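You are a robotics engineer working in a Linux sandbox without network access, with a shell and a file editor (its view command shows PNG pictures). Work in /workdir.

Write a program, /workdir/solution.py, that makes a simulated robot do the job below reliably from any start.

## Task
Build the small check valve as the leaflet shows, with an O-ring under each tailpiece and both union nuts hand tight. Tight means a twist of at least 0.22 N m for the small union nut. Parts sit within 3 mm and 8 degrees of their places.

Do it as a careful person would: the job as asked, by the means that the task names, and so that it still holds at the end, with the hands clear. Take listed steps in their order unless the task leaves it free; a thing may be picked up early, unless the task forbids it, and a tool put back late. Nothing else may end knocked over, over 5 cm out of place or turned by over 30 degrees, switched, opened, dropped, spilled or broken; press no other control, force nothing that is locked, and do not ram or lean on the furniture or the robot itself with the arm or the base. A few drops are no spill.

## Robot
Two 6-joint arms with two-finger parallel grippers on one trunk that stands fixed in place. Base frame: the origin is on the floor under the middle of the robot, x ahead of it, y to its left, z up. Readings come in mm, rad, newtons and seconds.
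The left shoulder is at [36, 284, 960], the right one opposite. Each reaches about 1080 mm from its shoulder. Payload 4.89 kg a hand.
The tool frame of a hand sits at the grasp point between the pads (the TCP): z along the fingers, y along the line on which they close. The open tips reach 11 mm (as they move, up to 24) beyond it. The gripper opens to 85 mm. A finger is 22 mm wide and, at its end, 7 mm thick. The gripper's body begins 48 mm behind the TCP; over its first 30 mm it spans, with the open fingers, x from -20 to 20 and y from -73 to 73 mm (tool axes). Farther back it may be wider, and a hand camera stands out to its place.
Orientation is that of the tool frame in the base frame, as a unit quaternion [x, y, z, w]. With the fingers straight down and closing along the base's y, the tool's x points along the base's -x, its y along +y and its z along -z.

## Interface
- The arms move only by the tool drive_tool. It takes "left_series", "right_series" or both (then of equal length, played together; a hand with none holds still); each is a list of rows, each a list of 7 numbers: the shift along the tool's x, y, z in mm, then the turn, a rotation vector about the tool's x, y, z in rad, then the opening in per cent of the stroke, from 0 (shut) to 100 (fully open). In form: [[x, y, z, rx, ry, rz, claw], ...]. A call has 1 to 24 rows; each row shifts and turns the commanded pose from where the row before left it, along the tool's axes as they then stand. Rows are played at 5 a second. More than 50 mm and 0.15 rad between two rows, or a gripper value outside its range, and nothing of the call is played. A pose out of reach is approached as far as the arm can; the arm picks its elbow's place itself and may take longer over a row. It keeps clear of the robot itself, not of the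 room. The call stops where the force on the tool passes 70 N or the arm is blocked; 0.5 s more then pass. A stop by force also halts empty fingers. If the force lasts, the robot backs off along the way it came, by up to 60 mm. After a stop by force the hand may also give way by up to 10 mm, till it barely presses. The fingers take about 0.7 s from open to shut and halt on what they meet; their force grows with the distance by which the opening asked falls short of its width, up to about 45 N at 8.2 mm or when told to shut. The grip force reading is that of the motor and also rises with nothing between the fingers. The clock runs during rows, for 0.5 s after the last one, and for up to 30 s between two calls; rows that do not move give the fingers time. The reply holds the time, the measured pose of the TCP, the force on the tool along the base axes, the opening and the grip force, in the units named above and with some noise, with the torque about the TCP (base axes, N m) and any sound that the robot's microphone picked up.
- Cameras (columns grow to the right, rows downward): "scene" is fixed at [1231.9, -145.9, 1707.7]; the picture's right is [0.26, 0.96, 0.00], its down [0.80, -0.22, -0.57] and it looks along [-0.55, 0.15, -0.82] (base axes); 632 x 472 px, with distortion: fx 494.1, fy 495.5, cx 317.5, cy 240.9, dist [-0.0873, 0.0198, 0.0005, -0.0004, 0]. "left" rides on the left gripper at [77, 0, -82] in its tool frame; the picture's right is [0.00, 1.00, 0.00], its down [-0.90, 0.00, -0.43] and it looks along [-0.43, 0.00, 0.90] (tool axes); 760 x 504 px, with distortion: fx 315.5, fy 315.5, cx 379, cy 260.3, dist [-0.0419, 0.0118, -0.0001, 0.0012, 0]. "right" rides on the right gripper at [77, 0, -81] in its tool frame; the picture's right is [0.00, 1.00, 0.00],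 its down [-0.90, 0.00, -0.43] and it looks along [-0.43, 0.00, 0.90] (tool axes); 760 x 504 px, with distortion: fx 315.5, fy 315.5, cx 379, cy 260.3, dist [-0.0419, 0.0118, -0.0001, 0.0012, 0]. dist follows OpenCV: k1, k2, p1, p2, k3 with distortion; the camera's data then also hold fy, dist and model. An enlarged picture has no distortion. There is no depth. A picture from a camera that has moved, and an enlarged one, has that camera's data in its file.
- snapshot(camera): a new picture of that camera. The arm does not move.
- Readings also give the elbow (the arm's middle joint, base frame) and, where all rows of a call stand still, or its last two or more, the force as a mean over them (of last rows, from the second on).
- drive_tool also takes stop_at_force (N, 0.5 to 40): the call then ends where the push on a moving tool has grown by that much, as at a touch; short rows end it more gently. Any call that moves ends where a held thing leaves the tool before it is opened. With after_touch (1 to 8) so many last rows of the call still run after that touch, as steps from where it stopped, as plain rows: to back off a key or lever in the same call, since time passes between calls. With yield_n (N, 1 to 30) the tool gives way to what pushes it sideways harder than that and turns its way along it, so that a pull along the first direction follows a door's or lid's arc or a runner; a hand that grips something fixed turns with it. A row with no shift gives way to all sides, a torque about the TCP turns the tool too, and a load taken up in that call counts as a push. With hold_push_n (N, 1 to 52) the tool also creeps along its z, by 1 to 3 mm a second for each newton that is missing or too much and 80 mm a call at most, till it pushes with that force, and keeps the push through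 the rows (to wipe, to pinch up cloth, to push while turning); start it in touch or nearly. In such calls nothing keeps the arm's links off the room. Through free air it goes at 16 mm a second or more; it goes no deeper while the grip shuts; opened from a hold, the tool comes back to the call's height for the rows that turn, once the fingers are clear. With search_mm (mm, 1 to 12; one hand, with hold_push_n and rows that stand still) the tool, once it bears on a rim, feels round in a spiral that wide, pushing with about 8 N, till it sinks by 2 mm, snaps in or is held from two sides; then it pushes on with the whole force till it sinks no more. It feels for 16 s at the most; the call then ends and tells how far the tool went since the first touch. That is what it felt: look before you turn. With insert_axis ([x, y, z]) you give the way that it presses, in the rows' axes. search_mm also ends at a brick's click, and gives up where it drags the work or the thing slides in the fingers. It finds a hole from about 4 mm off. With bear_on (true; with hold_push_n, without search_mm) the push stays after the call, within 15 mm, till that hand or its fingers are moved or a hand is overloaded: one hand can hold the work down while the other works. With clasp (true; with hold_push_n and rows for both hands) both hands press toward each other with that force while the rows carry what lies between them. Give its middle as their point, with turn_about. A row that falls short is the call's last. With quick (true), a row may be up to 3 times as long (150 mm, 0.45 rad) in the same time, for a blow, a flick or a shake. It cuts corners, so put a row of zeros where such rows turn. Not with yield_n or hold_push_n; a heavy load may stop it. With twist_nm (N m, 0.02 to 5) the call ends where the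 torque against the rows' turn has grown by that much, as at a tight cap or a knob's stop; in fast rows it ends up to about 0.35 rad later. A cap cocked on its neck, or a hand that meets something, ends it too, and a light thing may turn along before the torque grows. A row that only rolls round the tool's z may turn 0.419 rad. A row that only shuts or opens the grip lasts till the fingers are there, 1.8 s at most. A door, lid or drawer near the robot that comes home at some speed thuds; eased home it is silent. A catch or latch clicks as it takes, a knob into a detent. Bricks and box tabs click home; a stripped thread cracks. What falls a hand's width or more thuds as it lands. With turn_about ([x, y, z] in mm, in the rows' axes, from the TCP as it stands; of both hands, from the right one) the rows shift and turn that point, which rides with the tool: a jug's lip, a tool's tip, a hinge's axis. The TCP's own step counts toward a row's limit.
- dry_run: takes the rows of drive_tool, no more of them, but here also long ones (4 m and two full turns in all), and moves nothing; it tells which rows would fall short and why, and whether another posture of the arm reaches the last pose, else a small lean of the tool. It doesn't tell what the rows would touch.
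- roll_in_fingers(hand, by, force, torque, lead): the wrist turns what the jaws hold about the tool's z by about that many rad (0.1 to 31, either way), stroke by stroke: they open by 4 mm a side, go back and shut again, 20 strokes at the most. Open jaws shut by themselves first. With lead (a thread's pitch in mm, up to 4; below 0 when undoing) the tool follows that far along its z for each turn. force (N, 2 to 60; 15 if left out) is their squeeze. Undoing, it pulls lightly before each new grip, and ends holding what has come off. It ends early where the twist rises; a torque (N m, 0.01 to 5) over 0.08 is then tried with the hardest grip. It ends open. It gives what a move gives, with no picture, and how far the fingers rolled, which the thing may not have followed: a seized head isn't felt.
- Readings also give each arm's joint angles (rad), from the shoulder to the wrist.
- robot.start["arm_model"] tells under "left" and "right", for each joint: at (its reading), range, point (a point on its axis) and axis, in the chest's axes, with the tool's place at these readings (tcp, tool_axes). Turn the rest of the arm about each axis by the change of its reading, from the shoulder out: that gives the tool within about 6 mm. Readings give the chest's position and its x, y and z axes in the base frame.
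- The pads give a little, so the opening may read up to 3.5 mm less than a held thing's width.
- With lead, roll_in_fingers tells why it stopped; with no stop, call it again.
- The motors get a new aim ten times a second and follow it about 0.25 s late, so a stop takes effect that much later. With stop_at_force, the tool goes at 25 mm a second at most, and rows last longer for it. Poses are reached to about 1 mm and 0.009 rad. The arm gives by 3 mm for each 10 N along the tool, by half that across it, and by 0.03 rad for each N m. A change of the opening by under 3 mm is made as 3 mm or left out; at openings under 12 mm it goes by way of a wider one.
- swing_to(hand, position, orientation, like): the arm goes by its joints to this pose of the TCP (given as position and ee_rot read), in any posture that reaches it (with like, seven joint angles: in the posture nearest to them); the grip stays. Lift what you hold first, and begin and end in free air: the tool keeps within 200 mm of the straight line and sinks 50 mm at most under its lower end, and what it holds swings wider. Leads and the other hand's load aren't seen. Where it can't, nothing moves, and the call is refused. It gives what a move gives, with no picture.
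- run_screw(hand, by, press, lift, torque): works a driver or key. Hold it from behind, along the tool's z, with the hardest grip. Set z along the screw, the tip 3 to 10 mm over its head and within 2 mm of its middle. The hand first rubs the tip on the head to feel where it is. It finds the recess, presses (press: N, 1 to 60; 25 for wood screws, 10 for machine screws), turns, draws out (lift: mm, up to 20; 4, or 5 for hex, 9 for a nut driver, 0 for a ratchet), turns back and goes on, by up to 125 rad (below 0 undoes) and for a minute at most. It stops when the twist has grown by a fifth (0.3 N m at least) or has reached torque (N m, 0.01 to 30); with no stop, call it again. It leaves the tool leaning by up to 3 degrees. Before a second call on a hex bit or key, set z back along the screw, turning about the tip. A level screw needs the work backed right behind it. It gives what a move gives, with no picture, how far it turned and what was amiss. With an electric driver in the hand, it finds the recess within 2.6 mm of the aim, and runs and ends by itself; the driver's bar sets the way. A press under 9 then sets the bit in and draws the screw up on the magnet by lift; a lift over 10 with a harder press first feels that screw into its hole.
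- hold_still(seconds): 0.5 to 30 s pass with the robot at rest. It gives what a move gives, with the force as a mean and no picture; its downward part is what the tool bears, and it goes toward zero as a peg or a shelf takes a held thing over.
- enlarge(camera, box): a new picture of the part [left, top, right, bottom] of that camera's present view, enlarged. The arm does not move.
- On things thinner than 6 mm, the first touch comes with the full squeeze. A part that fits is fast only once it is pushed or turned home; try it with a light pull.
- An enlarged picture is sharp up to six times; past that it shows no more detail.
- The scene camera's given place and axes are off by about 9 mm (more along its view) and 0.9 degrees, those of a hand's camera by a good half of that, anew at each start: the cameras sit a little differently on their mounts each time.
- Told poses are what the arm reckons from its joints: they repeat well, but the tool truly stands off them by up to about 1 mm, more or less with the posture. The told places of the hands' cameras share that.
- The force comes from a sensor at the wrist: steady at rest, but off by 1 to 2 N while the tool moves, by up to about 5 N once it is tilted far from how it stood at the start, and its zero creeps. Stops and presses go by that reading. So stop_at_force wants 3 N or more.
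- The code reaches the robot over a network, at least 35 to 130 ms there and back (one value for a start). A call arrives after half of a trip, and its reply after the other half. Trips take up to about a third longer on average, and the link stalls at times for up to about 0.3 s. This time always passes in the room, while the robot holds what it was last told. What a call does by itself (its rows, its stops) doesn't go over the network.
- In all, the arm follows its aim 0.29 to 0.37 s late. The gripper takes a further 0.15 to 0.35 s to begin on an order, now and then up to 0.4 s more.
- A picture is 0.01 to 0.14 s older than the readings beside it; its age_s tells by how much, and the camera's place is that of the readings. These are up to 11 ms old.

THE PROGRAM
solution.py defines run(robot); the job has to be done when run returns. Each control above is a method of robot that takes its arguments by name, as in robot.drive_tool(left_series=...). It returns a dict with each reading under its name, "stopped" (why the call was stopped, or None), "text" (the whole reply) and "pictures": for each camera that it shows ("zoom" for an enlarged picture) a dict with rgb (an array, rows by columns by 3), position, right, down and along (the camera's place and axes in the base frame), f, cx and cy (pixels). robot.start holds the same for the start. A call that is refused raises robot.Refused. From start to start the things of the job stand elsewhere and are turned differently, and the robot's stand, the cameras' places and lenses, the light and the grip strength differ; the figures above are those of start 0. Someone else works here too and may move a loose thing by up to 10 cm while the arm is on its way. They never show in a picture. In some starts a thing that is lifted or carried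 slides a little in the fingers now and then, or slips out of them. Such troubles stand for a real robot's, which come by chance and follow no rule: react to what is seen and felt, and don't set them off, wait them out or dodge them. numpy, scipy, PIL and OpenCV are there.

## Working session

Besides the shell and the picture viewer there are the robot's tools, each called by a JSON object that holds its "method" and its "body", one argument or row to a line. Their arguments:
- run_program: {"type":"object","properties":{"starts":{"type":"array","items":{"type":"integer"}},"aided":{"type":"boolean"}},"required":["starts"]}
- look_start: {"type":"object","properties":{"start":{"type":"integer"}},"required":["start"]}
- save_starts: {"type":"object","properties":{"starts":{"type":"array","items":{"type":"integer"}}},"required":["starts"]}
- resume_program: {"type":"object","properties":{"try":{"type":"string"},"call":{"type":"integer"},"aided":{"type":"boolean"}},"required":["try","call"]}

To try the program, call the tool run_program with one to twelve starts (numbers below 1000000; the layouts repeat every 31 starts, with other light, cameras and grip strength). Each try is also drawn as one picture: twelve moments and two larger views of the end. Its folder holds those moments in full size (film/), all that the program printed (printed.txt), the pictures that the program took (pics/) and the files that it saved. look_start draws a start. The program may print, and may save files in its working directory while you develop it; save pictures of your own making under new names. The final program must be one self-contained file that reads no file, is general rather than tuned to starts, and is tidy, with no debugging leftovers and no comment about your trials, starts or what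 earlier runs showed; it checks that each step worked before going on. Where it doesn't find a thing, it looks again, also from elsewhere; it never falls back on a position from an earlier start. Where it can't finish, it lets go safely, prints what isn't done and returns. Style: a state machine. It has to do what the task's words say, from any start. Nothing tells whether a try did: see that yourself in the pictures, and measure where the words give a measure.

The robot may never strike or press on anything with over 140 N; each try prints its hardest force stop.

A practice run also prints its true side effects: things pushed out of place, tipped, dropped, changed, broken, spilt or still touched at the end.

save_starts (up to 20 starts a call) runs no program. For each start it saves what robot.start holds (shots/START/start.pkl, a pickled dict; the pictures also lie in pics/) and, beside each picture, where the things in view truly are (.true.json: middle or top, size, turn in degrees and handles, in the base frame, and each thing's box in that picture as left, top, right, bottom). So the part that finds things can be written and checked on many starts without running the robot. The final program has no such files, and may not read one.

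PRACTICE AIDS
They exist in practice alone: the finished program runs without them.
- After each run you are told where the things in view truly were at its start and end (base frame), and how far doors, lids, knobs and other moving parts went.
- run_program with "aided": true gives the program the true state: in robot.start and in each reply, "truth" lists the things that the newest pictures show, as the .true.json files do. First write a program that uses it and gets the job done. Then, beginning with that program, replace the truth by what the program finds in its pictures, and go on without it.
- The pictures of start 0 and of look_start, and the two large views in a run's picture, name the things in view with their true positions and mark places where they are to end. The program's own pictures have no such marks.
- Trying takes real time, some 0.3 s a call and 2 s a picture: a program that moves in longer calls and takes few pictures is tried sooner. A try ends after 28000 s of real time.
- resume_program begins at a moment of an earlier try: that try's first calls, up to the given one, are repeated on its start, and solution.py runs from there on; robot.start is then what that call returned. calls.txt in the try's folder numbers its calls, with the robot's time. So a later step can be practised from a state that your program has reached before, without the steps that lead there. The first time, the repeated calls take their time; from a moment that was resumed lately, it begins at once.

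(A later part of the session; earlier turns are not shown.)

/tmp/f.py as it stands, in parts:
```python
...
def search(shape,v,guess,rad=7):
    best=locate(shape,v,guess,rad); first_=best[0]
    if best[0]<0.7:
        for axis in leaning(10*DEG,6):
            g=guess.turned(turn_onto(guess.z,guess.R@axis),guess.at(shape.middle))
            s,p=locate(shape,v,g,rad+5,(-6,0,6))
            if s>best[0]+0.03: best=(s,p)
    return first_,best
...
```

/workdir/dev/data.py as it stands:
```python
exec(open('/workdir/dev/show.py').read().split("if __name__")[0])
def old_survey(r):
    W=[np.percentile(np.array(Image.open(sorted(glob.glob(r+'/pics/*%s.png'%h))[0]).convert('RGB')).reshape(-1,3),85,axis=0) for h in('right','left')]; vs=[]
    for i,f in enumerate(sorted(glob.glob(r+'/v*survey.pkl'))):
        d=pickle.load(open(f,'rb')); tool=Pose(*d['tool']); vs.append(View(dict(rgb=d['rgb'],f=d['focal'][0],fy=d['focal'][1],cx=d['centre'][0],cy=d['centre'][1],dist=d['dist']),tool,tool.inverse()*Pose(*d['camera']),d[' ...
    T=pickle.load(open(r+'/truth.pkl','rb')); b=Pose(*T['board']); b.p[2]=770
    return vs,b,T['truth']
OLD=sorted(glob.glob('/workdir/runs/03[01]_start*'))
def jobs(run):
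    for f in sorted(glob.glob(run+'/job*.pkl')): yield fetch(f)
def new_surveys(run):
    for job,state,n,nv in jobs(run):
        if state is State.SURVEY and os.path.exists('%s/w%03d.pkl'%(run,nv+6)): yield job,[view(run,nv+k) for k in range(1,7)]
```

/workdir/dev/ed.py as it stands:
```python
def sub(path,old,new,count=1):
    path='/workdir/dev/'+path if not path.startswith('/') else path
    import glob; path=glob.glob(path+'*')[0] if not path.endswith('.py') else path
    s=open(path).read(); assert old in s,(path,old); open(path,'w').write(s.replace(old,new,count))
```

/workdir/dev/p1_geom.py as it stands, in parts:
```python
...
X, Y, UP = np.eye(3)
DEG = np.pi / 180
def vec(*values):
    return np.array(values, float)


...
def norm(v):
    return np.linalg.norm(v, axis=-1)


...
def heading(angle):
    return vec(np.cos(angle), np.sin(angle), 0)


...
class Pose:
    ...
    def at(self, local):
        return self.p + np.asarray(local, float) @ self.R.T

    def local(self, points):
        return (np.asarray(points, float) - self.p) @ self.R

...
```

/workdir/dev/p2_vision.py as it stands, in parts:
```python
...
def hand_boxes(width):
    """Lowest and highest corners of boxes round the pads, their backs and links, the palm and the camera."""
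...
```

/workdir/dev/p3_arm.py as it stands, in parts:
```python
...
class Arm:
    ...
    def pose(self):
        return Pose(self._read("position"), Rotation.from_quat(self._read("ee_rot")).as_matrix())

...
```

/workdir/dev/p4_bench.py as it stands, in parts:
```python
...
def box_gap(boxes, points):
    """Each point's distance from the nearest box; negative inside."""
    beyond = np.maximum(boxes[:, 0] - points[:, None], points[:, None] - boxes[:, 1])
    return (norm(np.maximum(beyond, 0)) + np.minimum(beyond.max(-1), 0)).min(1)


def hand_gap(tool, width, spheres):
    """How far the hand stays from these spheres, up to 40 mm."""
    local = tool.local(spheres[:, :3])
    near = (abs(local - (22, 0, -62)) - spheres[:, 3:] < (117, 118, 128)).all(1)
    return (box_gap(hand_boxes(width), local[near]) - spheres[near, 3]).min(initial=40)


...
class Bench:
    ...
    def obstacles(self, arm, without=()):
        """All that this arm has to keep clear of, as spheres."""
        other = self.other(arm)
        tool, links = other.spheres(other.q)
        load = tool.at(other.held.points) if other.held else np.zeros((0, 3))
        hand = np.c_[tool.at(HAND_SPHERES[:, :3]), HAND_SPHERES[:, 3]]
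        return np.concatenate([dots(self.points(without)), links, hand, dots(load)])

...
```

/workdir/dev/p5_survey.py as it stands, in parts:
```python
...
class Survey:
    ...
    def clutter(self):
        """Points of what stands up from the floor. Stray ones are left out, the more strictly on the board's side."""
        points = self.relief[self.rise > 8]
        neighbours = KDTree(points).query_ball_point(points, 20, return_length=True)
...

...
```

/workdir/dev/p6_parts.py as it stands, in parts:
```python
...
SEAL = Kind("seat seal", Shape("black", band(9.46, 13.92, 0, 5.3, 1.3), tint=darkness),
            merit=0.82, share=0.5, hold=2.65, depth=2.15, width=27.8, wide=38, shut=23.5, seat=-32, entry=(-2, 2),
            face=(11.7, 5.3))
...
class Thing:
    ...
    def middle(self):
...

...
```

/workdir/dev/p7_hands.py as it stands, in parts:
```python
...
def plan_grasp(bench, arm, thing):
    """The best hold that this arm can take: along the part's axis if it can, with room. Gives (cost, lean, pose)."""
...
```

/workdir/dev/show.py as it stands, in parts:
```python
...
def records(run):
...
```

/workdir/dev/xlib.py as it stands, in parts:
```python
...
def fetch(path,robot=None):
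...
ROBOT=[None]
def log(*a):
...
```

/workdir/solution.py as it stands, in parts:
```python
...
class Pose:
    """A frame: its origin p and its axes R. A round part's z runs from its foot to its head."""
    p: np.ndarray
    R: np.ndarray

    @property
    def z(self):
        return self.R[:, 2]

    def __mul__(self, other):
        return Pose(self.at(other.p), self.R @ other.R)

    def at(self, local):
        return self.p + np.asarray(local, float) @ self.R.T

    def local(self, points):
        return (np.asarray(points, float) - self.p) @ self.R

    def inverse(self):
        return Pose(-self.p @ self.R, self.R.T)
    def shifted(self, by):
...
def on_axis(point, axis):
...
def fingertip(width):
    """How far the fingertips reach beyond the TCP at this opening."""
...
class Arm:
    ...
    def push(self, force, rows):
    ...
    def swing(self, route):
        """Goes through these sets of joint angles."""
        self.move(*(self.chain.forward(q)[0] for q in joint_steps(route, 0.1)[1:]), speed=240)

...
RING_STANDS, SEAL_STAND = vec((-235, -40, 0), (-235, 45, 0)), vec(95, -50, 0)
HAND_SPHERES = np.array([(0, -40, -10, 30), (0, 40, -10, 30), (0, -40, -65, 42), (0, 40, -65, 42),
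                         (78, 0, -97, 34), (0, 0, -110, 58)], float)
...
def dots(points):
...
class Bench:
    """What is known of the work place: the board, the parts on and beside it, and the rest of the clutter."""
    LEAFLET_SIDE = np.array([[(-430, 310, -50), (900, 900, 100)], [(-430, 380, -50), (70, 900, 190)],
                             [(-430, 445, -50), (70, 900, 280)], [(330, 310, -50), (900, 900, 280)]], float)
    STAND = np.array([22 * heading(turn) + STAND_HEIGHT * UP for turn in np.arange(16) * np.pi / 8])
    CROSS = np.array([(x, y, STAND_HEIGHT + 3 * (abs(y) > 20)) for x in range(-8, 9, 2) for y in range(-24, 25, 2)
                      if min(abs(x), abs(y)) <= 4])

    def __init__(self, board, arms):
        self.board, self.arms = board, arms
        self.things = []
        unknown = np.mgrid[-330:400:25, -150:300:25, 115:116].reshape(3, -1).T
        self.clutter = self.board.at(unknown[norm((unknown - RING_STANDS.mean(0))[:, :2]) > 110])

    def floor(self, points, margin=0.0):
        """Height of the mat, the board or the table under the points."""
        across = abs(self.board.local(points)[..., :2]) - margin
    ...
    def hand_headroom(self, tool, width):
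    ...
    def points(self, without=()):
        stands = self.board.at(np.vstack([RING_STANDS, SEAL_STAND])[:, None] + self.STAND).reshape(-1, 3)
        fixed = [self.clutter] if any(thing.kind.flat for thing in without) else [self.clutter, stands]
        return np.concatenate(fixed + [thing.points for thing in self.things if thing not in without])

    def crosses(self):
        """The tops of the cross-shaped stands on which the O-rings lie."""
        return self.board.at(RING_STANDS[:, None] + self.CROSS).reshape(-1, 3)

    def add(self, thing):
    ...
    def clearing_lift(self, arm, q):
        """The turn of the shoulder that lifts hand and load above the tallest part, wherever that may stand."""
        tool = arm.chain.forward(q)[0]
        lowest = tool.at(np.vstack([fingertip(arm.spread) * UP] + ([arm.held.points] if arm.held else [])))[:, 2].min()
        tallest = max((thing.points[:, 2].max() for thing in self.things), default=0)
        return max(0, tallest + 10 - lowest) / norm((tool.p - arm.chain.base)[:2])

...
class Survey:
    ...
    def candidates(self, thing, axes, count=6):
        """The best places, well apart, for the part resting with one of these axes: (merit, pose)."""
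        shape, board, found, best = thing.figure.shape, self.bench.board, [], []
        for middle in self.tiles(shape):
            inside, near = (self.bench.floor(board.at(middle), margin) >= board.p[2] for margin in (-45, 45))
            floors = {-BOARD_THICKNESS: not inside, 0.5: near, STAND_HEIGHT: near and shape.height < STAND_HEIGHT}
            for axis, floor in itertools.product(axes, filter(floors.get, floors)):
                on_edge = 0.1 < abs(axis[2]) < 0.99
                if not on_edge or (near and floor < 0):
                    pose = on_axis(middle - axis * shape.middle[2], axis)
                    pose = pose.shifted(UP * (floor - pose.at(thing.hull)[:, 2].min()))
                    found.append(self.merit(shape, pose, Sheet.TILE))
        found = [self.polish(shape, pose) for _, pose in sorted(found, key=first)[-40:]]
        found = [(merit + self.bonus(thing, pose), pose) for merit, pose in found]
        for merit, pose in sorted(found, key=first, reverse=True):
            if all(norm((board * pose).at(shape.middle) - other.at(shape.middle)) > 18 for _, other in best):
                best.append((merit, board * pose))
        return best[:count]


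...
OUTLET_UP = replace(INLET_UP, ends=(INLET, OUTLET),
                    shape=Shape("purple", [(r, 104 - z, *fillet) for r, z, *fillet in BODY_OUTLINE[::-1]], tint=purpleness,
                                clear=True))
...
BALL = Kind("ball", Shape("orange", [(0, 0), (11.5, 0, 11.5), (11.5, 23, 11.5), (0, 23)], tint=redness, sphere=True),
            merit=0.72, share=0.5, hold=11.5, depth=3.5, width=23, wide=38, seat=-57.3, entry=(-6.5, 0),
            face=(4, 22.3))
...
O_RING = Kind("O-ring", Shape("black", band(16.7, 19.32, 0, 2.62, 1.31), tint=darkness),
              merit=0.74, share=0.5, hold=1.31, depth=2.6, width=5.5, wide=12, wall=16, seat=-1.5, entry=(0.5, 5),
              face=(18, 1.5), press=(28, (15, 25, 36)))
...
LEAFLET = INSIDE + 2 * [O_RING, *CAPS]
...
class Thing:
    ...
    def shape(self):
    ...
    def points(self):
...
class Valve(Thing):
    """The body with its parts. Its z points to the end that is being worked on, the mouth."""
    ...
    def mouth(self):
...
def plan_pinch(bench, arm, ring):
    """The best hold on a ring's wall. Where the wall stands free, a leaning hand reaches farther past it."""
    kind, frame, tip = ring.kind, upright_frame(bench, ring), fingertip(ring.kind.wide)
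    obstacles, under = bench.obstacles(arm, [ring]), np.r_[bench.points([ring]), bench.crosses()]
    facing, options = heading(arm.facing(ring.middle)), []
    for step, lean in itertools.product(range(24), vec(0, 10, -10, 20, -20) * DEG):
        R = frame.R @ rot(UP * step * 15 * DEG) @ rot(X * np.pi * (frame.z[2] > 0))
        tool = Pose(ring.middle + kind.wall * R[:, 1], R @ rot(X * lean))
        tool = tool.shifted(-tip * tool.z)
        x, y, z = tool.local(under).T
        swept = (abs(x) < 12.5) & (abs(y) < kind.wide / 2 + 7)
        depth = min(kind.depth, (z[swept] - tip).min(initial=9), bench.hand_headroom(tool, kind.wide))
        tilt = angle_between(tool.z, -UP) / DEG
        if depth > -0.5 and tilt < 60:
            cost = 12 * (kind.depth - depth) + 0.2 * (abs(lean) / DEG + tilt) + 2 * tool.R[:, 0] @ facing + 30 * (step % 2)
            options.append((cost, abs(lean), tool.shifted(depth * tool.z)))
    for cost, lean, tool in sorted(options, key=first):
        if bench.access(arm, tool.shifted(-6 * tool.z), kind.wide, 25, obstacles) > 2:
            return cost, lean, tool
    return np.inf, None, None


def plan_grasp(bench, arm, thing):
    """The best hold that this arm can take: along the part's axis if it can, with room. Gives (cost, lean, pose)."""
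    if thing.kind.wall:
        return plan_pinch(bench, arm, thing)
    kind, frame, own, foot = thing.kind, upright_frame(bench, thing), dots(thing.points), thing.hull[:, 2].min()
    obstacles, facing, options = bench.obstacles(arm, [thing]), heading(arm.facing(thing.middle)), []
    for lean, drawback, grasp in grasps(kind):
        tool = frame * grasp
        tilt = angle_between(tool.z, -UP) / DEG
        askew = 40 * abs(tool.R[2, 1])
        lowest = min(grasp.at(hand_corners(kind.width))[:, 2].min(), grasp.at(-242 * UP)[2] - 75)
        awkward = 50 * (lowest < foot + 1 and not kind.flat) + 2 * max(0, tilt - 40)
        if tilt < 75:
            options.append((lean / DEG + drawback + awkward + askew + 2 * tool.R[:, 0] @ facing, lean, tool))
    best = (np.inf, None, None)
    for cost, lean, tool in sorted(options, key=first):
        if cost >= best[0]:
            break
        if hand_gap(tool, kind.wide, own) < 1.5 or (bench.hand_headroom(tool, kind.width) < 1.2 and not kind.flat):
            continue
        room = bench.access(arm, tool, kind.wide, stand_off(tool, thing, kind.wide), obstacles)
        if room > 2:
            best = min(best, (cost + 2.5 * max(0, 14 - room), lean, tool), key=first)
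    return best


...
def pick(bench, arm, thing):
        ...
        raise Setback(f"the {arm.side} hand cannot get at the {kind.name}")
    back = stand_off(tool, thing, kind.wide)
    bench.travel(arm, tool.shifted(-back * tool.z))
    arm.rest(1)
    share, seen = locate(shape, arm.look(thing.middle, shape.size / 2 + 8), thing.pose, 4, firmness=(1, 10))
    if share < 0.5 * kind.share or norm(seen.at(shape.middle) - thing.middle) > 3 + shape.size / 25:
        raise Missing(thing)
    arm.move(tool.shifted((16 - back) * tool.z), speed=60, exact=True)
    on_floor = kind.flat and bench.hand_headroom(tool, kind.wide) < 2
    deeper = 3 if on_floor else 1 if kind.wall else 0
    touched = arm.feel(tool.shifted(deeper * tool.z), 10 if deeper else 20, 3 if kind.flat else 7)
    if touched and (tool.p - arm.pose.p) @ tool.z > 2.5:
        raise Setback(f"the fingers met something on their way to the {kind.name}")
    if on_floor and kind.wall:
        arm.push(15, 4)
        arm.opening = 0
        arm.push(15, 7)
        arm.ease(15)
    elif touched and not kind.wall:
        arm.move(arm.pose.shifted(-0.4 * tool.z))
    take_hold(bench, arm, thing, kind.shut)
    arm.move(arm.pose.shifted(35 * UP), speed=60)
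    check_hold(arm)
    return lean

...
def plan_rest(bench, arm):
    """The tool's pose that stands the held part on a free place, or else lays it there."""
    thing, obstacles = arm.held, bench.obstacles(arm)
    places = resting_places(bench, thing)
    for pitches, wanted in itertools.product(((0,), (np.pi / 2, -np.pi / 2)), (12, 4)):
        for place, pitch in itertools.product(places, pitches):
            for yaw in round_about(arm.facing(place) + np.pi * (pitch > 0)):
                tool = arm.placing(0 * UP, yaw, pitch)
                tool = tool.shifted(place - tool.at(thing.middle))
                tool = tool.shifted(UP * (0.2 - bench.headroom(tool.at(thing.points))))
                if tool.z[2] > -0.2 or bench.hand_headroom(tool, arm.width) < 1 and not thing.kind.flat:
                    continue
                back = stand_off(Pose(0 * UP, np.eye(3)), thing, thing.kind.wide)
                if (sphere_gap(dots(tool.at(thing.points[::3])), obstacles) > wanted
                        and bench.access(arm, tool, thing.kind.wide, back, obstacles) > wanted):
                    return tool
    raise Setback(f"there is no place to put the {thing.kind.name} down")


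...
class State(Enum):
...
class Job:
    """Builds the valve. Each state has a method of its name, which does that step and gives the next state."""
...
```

```bash
cd /workdir; cat > /tmp/t.py <<'E'
exec(open('/workdir/dev/data.py').read())
run='/workdir/runs/045_start101'
J=list(jobs(run)); print([(s.name,n) for j,s,n,v in J])
job=J[2][0]; b=job.bench; R=records(run)
m=[r for r in R if r['name']=='measure'][0]; job.valve.pose=m['out'][1]; 
print(b.board.p, job.valve.pose.z)
for a in job.arms:
    c,l,t=plan_grasp(b,a,job.valve); print(a.side,c,l, t and (t.p,t.z,t.R[:,0]))
for r in R:
    if r['views'][0] in (24,25,33,36): print(r['views'],[(t['name'][-8:],t['centre'],t['tilt']) for t in r['truth']][:4])
for r in records('/workdir/runs/045_start96')+records('/workdir/runs/045_start100'):
    if r['by']=='shed_ring': print([(t['centre'],t['tilt']) for t in r['truth'] if t['name']=='thin o-ring' and t['centre'][2]>850])
E
python3 /tmp/t.py; sed -n '76,86p;132,138p' runs/045_start101/calls.txt | tr '\n' ';'; ls runs/045_start101/film | tr '\n' ' '
```

```text
[('CALIBRATE', 0), ('SURVEY', 41), ('STAND', 62), ('STAND', 85), ('RECOVER', 92), ('SURVEY', 96), ('STAND', 119), ('RECOVER', 137), ('SURVEY', 140), ('RECOVER', 161), ('SURVEY', 164), ('RECOVER', 185), ('SURVEY', 189), ('FINISH', 212)]
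[ 699.39 -110.17  770.01] [0.03 1.   0.02]
left 175.6491277290872 1.5707963267948966 (array([693.05, 122.21, 792.  ]), array([-0.26,  0.02, -0.97]), array([-0.03, -1.  , -0.02]))
right 162.44903213926014 1.5707963267948966 (array([693.05, 122.21, 792.  ]), array([-0.26,  0.02, -0.97]), array([-0.03, -1.  , -0.02]))
[24] [('lve body', [690.0, 101.0, 784.0], 90), ('all cage', [750.0, -137.0, 796.0], 0), ('eck ball', [644.0, -161.0, 783.0], 0), ('eat seal', [795.0, -160.0, 781.0], 0)]
[25, 26] [('lve body', [516.0, 24.0, 784.0], 90), ('all cage', [752.0, -155.0, 796.0], 0), ('eck ball', [647.0, -185.0, 783.0], 8), ('eat seal', [799.0, -175.0, 781.0], 0)]
[33, 34] [('lve body', [516.0, 24.0, 784.0], 90), ('all cage', [752.0, -155.0, 796.0], 0), ('eck ball', [647.0, -185.0, 783.0], 8), ('eat seal', [799.0, -175.0, 781.0], 0)]
[36] [('lve body', [516.0, 24.0, 784.0], 90), ('all cage', [752.0, -155.0, 796.0], 0), ('eck ball', [647.0, -185.0, 783.0], 8), ('eat seal', [799.0, -175.0, 781.0], 0)]
[([731.0, -69.0, 876.0], 0)]
[([731.0, -69.0, 876.0], 0)]
[([719.0, -89.0, 903.0], 0)]
[([719.0, -89.0, 903.0], 0)]
[([621.0, 1.0, 876.0], 0)]
[([621.0, 1.0, 876.0], 0)]
[([640.0, 39.0, 903.0], 0)]
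[([640.0, 39.0, 903.0], 0)]
76 155.1 s drive_tool;77 157.9 s drive_tool;78 160.1 s drive_tool;79 161.5 s drive_tool;80 168.5 s drive_tool;81 172.2 s drive_tool;82 173.2 s drive_tool;83 174.5 s drive_tool;84 175.8 s drive_tool;85 177.4 s drive_tool;86 182.7 s drive_tool;132 294.6 s enlarge;133 295.9 s drive_tool;134 298.9 s drive_tool;135 301.1 s drive_tool;136 302.5 s drive_tool;137 305.6 s drive_tool;138 307.2 s drive_tool;00_0s.png 01_27s.png 02_43s.png 03_66s.png 04_89s.png 05_132s.png 06_158s.png 07_198s.png 08_274s.png 09_341s.png 10_402s.png 11_502s.png 
```

View /workdir/runs/045_start101/film.png

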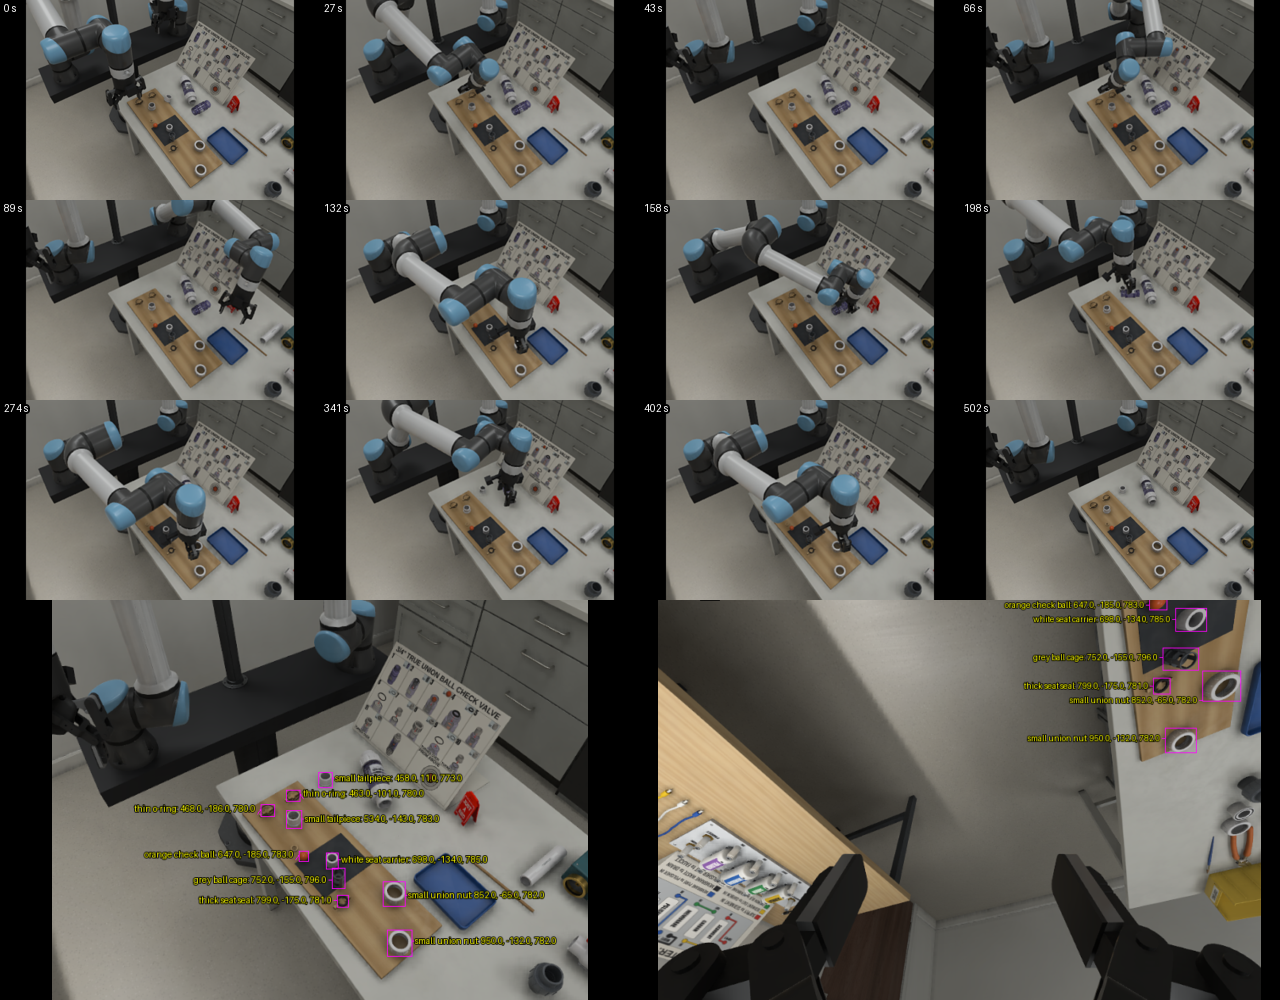

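```bash
cd /workdir; grep -B7 "nut tight at 1.01" runs/045_start99/log.txt | sed 's/  */ /g' | cut -c1-130; grep -B4 "met something" runs/045_start99/log.txt | sed 's/  */ /g' | cut -c1-150; grep -B9 -A22 "does not go onto" runs/045_start107/log.txt | grep -v "measure\|survey" | sed 's/  */ /g' | cut -c1-130; grep -B5 -A9 "cannot get at" runs/045_start103/log.txt | sed 's/  */ /g' | cut -c1-220
```

```text
561 976s twist [-0.02 0.09 0.31] [ 0.01 -0.14 -0.37] q6 -2.54 [-0.1 0.1 0.6] 52.0 [('body', 14.0), (' nut', 158.0)]
562 978s twist [-0.01 -0.03 0.19] [-0.01 -0.06 -0.23] q6 -2.58 [-0.7 -0.5 -0.2] 52.0 [('body', 14.0), (' nut', 156.0)]
563 979s twist [ 0.17 -0.14 0.04] [-0.23 0.04 -0.04] q6 -2.63 [ 0.1 -0.6 -0.1] 52.0 [('body', 14.0), (' nut', 153.0)]
564 980s twist [ 0.11 -0.08 0.31] [-0.21 -0.03 -0.36] q6 -2.67 [-0.1 -0.5 0.1] 52.0 [('body', 14.0), (' nut', 151.0)]
565 982s twist [-0.03 -0.12 0.23] [-0.04 -0.03 -0.23] q6 -2.70 [-0.6 -0.8 -0.2] 52.0 [('body', 14.0), (' nut', 149.0)]
566 983s twist [ 0.26 -0.01 0.39] [-0.24 -0.01 -0.36] q6 -2.74 [-0.1 -1.2 0.8] 52.0 [('body', 14.0), (' nut', 147.0)]
567 984s twist [ 0.05 -0.06 0.99] [-0.15 -0.09 -1. ] q6 -2.77 [-0.2 -1.4 -0.2] 52.0 [('body', 13.0), (' nut', 146.0)]
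567 984s PRINT nut tight at 1.01 N m
71 140s circles 15.67 [23] 0.77 [568.6 108.9 784.4] d [0.9 0.6]
71 140s grasp right cost 108 lean 52 tilt 42 0.9s
74 146s pick INLET_UP 24 0.57 d(tool) [ 0.6 0.6 -0.8] [-45.1 0.3] w 64.4 true-est [ 0.2 -0.2 0.7] t90
80 153s feel pick True short [-20.4 14.6 28.9] at [491.6 191.8 822. ] w 64.9
80 153s PRINT stand: the fingers met something on their way to the body
125 219s == INSERT ball
131 228s circles 15.67 [38, 39] 0.90 [733.6 -34.3 875.6] d [ 0. -0.4]
133 230s sight BALL 40 0.72 d(tool) [-0.1 0. -7.4] [-0.1 0.3] w 22.8 true-est [-0.2 -0.1 -0.2] t1
135 234s feel insert True short [-0.4 -0.2 6.7] at [733.3 -34.8 899.8] w 22.8
137 235s sight BALL 41 0.71 d(tool) [-0. -0. 0.] [-0.1 0.3] w 22.8 true-est [-0.2 -0.6 0.6] t1
143 243s circles 15.67 [42, 43] 0.87 [733.9 -34.2 875.6] d [0.3 0.1]
145 244s sight BALL 44 0.91 d(tool) [-0. 0. -0.1] [-0.1 0.2] w 22.8 true-est [ 1.2 0.2 -0.7] t1
147 248s feel insert True short [0.2 0.3 6.6] at [734.4 -33.7 899.7] w 22.8
149 249s sight BALL 45 0.90 d(tool) [ 0.1 0. -0.1] [-0.2 0.2] w 22.8 true-est [0.1 0.6 0.4] t1
149 249s PRINT insert: the ball does not go onto the valve
149 249s SETBACK
149 249s == RECOVER ball
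151 255s feel free_hand True short [ 0.3 -0.3 340.7] at [734.3 -34.5 899.5] w 22.8
154 263s == SURVEY ball
177 301s == STAND ball
177 301s == CHECK ball
183 328s circles 15.67 [52, 53] 0.97 [733.7 -34.1 875.6] d [-0. 0.1]
183 328s == FETCH seat seal
190 339s grasp right cost -2 lean 0 tilt 0 0.1s
193 344s pick SEAL 56 0.98 d(tool) [ 0.2 0.1 -0.3] [-0.2 0.3] w 38.4 true-est [ 0.4 -0.4 -0.8] t0
198 349s feel pick False short [ 0.2 0.4 -0.1] at [ 794.9 -109.4 802.7] w 38.4
201 352s sight SEAL 57 1.00 d(tool) [-0.3 0.6 0.4] [0.6 0.2] w 24.0 true-est [ 0.4 -0.6 0.8] t0
201 352s == INSERT seat seal
207 361s circles 15.67 [58, 59] 0.91 [734.1 -33.9 875.6] d [0.4 0.2]
209 362s sight SEAL 60 0.99 d(tool) [-0. 0. -0.1] [0.5 0.1] w 24.0 true-est [ 1. -0.7 0.2] t0
211 367s feel insert False short [0.4 0.2 1.5] at [734.8 -33.6 899.5] w 24.0
213 369s == CHECK seat seal
219 377s circles 15.67 [61, 62] 0.96 [733.7 -34.3 875.6] d [-0.3 -0.3]
196 331s circles 15.67 [51, 52] 0.88 [722.3 -48.8 876.3] d [ 0.4 -0.5]
196 331s measure BALL [51, 52] 0.70 [722.3 -48.3 818.9] d [ 0. 0.4 -0.1] [0. 0.] true-est [-1.3 -0.7 -0.4] t117
196 331s == FETCH seat seal
203 340s measure SEAL [53, 54] 0.87 [845.9 -58.6 779.3] d [ 0.2 0.3 -0.1] [1.3 0.2] true-est [-1. -1.4 -0.9] t0
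210 349s measure SEAL [55, 56] 0.70 [845.9 -58.5 779.1] d [ 0. 0.1 -0.2] [ 2. -0.1] true-est [-1. -1.5 -0.8] t0
210 349s PRINT fetch: the left hand cannot get at the seat seal
210 349s SETBACK
210 349s == RECOVER seat seal
214 358s == SURVEY seat seal
237 396s survey n nut [820 25 783] t0 | piece [591 52 784] t0 | piece [586 -31 784] t0 | seal [846 -59 782] t0 | n nut [ 948 -114 781] t22 | -ring [516 35 781] t0 | body [723 -50 823] t0 | -ring [516 -50 781] t0 | rrier 
237 396s == STAND seat seal
244 416s measure INLET_UP [63, 64] 0.34 [721.8 -50.1 771.5] d [-1.2 0.5 0.6] [-0.4 0.5] true-est [ 0.5 -0.3 -0.5] t0
244 416s == FETCH seat seal
251 426s measure SEAL [65, 66] 0.98 [846.3 -60.5 779.7] d [ 0.5 -1.4 0.3] [-0. 0.] true-est [-1.3 0.5 -1.3] t0
251 426s grasp right cost -2 lean 0 tilt 0 0.1s
```

```bash
cd /workdir; cat > dev/tw.py <<'E'
import re,sys,glob
for f in sorted(glob.glob('/workdir/runs/%s_start*/log.txt'%sys.argv[1])):
    seq=[]
    for l in open(f):
        m=re.search(r'twist \[([^\]]*)\].*q6 (\S+)',l)
        if m: seq.append((float(m.group(1).split()[2]),float(m.group(2))))
        if 'nut tight' in l:
            out=''; last=None
            for t,q in seq[-14:]:
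                out+=(' | ' if last is not None and abs(q-last)>0.08 else ' ')+'%d'%round(t*100); last=q
            print(f.split('/')[3][9:],len(seq),out); seq=[]
E
python3 dev/tw.py 045
```

```text
100 6  -22 13 23 24 29 34
100 7  -24 20 21 27 23 34 32
103 7  -18 15 21 26 32 36 40
103 13  -16 18 23 25 28 23 27 28 36 17 25 39 45
104 7  -20 21 20 24 28 34 33
105 7  -24 21 24 17 30 28 39
105 7  -22 19 19 10 17 30 35
107 9  -20 25 26 23 17 34 20 33 38
107 7  -18 11 11 29 30 32 37
125 6  -20 24 27 27 35 39
125 7  -22 24 26 28 32 32 38
93 9  -23 20 22 21 25 16 18 37 35
93 9  -27 11 14 10 27 31 21 36 36
96 8  -22 21 24 21 31 23 30 36
96 6  -23 14 24 25 30 36
97 7  -20 22 24 19 30 34 39
97 7  -24 24 26 29 31 34 39
98 8  -21 25 16 30 31 29 35 37
98 10  -14 20 23 26 28 14 35 23 36 41
99 10  -28 14 18 31 19 4 31 23 39 99
99 8  -16 15 20 23 25 30 32 35
```

```bash
cd /workdir; cat > /tmp/t.py <<'E'
exec(open('/workdir/dev/data.py').read())
run='/workdir/runs/045_start99'
J=list(jobs(run)); print([(s.name,n) for j,s,n,v in J][:7])
job=J[3][0]; b=job.bench; a=job.holder; tool=a.pose
print(tool.p,tool.z,tool.R[:,0],a.width)
c=vec(551,224,791); ax=heading(-24*DEG)
S=np.array([c+s*ax+r*(np.cos(t)*UP+np.sin(t)*np.cross(UP,ax)) for s in range(-92,93,3) for r in [31 if 44<abs(s)<76 else 28 if abs(s)<44 else 21] for t in np.arange(0,6.28,.15)])
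g=box_gap(hand_boxes(64),tool.local(S)); print('gap to sample',g.min(),S[g.argmin()],tool.local(S[g.argmin()]))
print('gap to clutter',hand_gap(tool,64,b.obstacles(a,[job.valve])), 'nearest clutter',cdist([S[g.argmin()]],b.clutter).min())
top=S[S[:,2]>800]; print('cover',np.percentile(cdist(top,b.clutter).min(1),[50,90,100]))
for s in (93,125,96,98,101):
    job=list(jobs('/workdir/runs/045_start%d'%s))[2][0]; b=job.bench
    T=top-c+b.board.at((-150,234,21)); print(s,np.percentile(cdist(T,b.clutter).min(1),[50,90,100]),len(b.clutter))
job=fetch('/workdir/runs/045_start103/job0210.pkl')[0]; b=job.bench; th=next(t for t in b.things if t.kind is SEAL)
print(th.middle,[ (t.kind.name,t.middle.round()) for t in b.things if norm(t.middle-th.middle)<130]); d=norm(b.clutter-th.middle); print(b.clutter[d<70].round()[:12],(d<70).sum())
for a in job.arms: print(a.side,a.parked,plan_grasp(b,a,th)[:2])
E
python3 /tmp/t.py
```

```text
[('CALIBRATE', 0), ('SURVEY', 40), ('STAND', 61), ('RECOVER', 80), ('SURVEY', 84), ('STAND', 107), ('STAND', 135)]
[491.6 191.8 822. ] [ 0.56 -0.38 -0.73] [ 0.32 -0.71  0.62] 64.9
gap to sample 1.0467048448951441 [525.11 215.02 811.81] [-12.05 -36.29  17.41]
gap to clutter 14.474269030116618 nearest clutter 22.919665358785764
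cover [16.98 39.77 54.68]
93 [ 4.65 15.58 35.27] 2302
125 [ 4.95 16.27 36.5 ] 2681
96 [ 5.22 16.93 37.56] 2292
98 [ 5.34 17.66 36.17] 1981
101 [ 4.91 17.01 37.54] 2342
[846.01 -58.47 781.77] [('seat seal', array([846., -58., 782.])), ('union nut', array([820.,  25., 783.])), ('union nut', array([ 948., -114.,  781.]))]
[] 0
left False (inf, None)
right True (inf, None)
```

```bash
cd /workdir; cat > /tmp/e.py <<'E'
exec(open('/workdir/dev/ed.py').read())
sub('p3_','[1:]), speed=240)','[1:]), speed=100 if self.held else 240)')
sub('p4_','''        lowest = tool.at(np.vstack([fingertip(arm.spread) * UP] + ([arm.held.points] if arm.held else [])))[:, 2].min()
''','''        lowest = tool.p[2] - max(fingertip(arm.spread), arm.held.sag if arm.held else 0)
''')
sub('p6_','''    @property
    def tilt(self):''','''    @property
    def sag(self):
        """How far below the TCP it would hang if it swung round in the fingers."""
        return norm(self.points[:, ::2]).max()

    @property
    def tilt(self):''')
sub('p4_','''    def __init__(self, board, arms):''','''    SAMPLE = on_axis((-150, 234, 21), heading(-24 * DEG)).at(       # the ready-built valve that lies by the leaflet
        [(31 if abs(z) < 78 else 21) * heading(turn) + z * UP for z in range(-95, 96, 10) for turn in np.arange(16) * np.pi / 8])

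    def __init__(self, board, arms):''')
sub('p4_','''                      if min(abs(x), abs(y)) <= 4])

''','''                      if min(abs(x), abs(y)) <= 4])
''')
sub('p4_','''        fixed = [self.clutter] if any(thing.kind.flat for thing in without) else [self.clutter, stands]
''','''        fixed = [self.clutter, self.board.at(self.SAMPLE)] + [stands] * (not any(thing.kind.flat for thing in without))
''')
sub('p4_','''    def crosses(self):
        """The tops of the cross-shaped stands on which the O-rings lie."""
        return self.board.at(RING_STANDS[:, None] + self.CROSS).reshape(-1, 3)
''','''    def ledges(self):
        """Points of the raised faces on which an O-ring can lie: its cross-shaped stand and the valve's mouth."""
        face = [r * heading(turn) for r in (11, 15, 19) for turn in np.arange(32) * np.pi / 16]
        mouths = [thing.mouth.at(face) for thing in self.things if isinstance(thing, Valve)]
        return np.concatenate([*self.board.at(RING_STANDS[:, None] + self.CROSS), *mouths])

    def in_sample(self, point):
        return norm(self.board.at(self.SAMPLE) - point).min() < 33 > norm(np.cross(0 * UP, UP))
''')
sub('p4_','''
    def in_sample(self, point):
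        return norm(self.board.at(self.SAMPLE) - point).min() < 33 > norm(np.cross(0 * UP, UP))
''','')
sub('p5_','''            if all(norm((board * pose)''','''            in_sample = np.sort(norm(Bench.SAMPLE - pose.at(shape.middle)))[20] < 36
            if not in_sample and all(norm((board * pose)''')
sub('p7_','obstacles, under = bench.obstacles(arm, [ring]), np.r_[bench.points([ring]), bench.crosses()]','obstacles, under = dots(bench.points([ring])), np.r_[bench.points([ring]), bench.ledges()]')
sub('p7_','obstacles, facing, options = bench.obstacles(arm, [thing]), heading','obstacles, facing, options = dots(bench.points([thing])), heading')
sub('p6_','entry=(-6.5, 0)','entry=(-6.5, 8)')
sub('p7_','''                if tool.z[2] > -0.2 or bench.hand_headroom(tool, arm.width) < 1 and not thing.kind.flat:''','''                if tool.z[2] > -0.2 or bench.hand_headroom(tool, arm.width) < (-8 if thing.kind in (BALL, SEAL, O_RING) else 1):''')
sub('p7_','''    on_floor = kind.flat and bench.hand_headroom(tool, kind.wide) < 2
    deeper = 3 if on_floor else 1 if kind.wall else 0
''','''    shallow = kind.wall and fingertip(kind.wide) - tool.local(thing.middle)[2] < 1.8
    deeper = 3 if shallow or (kind.flat and bench.hand_headroom(tool, kind.wide) < 2) else 1 if kind.wall else 0
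''')
sub('p7_','''    if on_floor and kind.wall:
        arm.push(15, 4)
        arm.opening = 0
''','''    if shallow:
        arm.push(15, 4)
        arm.opening = kind.shut
''')
E
python3 /tmp/e.py; cat > dev/x_ring2.py <<'E'

LEAFLET[:]=[O_RING]
_I=Job.__init__
def _init(s,r):
    _I(s,r); s.valve=Valve(OUTLET_UP); s.cycle=0; s.rng=np.random.default_rng(int(r.start['left_position'][0]*10)); s.off=0*UP; s.PATIENCE=4; s.STEP_LIMIT=60
Job.__init__=_init
_FT=Job.find_top
def _ft(s,arm,*a):
    o=_FT(s,arm,*a)
    if not a:
        s.off=heading(s.rng.uniform(0,7))*(4.5 if s.cycle<7 else 0); s.valve.pose=s.valve.pose.shifted(s.off); s.want=s.valve.mouth.p
    return o
Job.find_top=_ft
_In=Job.insert
def _ins(s):
    w=next(a for a in s.arms if a.held).width
    try: o=_In(s)
    finally: s.valve.pose=s.valve.pose.shifted(-s.off)
    T=min((t for t in ROBOT[0].truth if t['name']=='thin o-ring'),key=lambda t:norm(vec(*t['centre'])-s.want),default=None)
    log('RES place',s.cycle,'shut',O_RING.shut,'w',w,T and (vec(*T['centre'])-s.want).round(1),T and T['tilt']); return o
Job.insert=_ins
_Fe=Job.fetch
def _fe(s):
    s.cycle+=1; s.nudges=3
    if s.cycle>7: return State.FINISH
    object.__setattr__(O_RING,'shut',float(s.rng.choice([0,3.5])))
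    th=next((t for t in s.bench.things if t.kind is O_RING),None); z=th and th.middle[2]
    try: o=_Fe(s)
    except Setback as e: log('RES pick FAIL',s.cycle,'shut',O_RING.shut,'z',z and round(z),e); raise
    log('RES pick ok',s.cycle,'shut',O_RING.shut,'z',round(z)); return o
Job.fetch=_fe
E
cat dev/p[0-9]_*.py dev/xlib.py dev/x_ring2.py > solution.py; python3 -m pyflakes solution.py | head -5; cat > /tmp/t.py <<'E'
exec(open('/workdir/dev/data.py').read())
for run,n in (('040_start65',478),('045_start93',333)):
  for job,st,k,_ in jobs('/workdir/runs/'+run):
    if st is State.FETCH and job.todo[0] is O_RING and k<500:
        b=job.bench; th=next(t for t in b.things if t.kind is O_RING)
        for a in job.arms:
            c,l,t=plan_grasp(b,a,th); print(run,k,a.side,round(c),l,t and round(fingertip(12)-t.local(th.middle)[2],2))
S=Bench.SAMPLE; c=vec(-150,234,21); u=heading(66*DEG)
print([round(np.sort(norm(S-c-d*u))[20]) for d in (0,10,20,30,40,50,56)])
E
python3 /tmp/t.py
```

```text
040_start65 241 left 5 0.17453292519943295 -0.38
040_start65 241 right 3 0.17453292519943295 -0.21
040_start65 441 left 5 0.17453292519943295 -0.38
040_start65 441 right 3 0.17453292519943295 -0.21
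040_start65 478 left 14 0.0 1.31
040_start65 478 right 14 0.0 1.31
045_start93 323 left 5 0.17453292519943295 -0.38
045_start93 323 right 3 0.17453292519943295 -0.21
[31, 29, 27, 28, 30, 36, 41]
python3.13: No module named pyflakes
```

```bash
cd /workdir; cat > /tmp/e.py <<'E'
exec(open('/workdir/dev/ed.py').read())
sub('p4_','''    SAMPLE = on_axis((-150, 234, 21), heading(-24 * DEG)).at(       # the ready-built valve that lies by the leaflet
        [(31 if abs(z) < 78 else 21) * heading(turn) + z * UP for z in range(-95, 96, 10) for turn in np.arange(16) * np.pi / 8])
''','''    SAMPLE_HULL = SAMPLE.at([(31 if abs(z) < 78 else 21) * heading(turn) + z * UP
                             for z in range(-95, 96, 10) for turn in np.arange(16) * np.pi / 8])
''')
sub('p4_','self.board.at(self.SAMPLE)]','self.board.at(self.SAMPLE_HULL)]')
sub('p4_','HAND_SPHERES = np','SAMPLE = on_axis((-150, 234, 21), heading(-24 * DEG))       # the ready-built valve that lies by the leaflet\nHAND_SPHERES = np')
sub('p5_','in_sample = np.sort(norm(Bench.SAMPLE - pose.at(shape.middle)))[20] < 36','in_sample = (abs(SAMPLE.local(pose.at(shape.middle))) < (26, 26, 96)).all()')
sub('p7_','''    shallow = kind.wall and fingertip(kind.wide) - tool.local(thing.middle)[2] < 1.8
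    deeper = 3 if shallow or (kind.flat and bench.hand_headroom(tool, kind.wide) < 2) else 1 if kind.wall else 0
''','''    on_ledge = kind.wall and not lean and fingertip(kind.wide) - tool.local(thing.middle)[2] < 1.8
    grounded = on_ledge or (kind.flat and bench.hand_headroom(tool, kind.wide) < 2)
    deeper = 3 if grounded else 1 if kind.wall else 0
''')
sub('p7_','    if shallow:','    if grounded and kind.wall:')
E
python3 /tmp/e.py; cat dev/p[0-9]_*.py dev/xlib.py dev/x_ring2.py > solution.py; python3 -c "exec(open('solution.py').read())"
```

```text
(no output)
```

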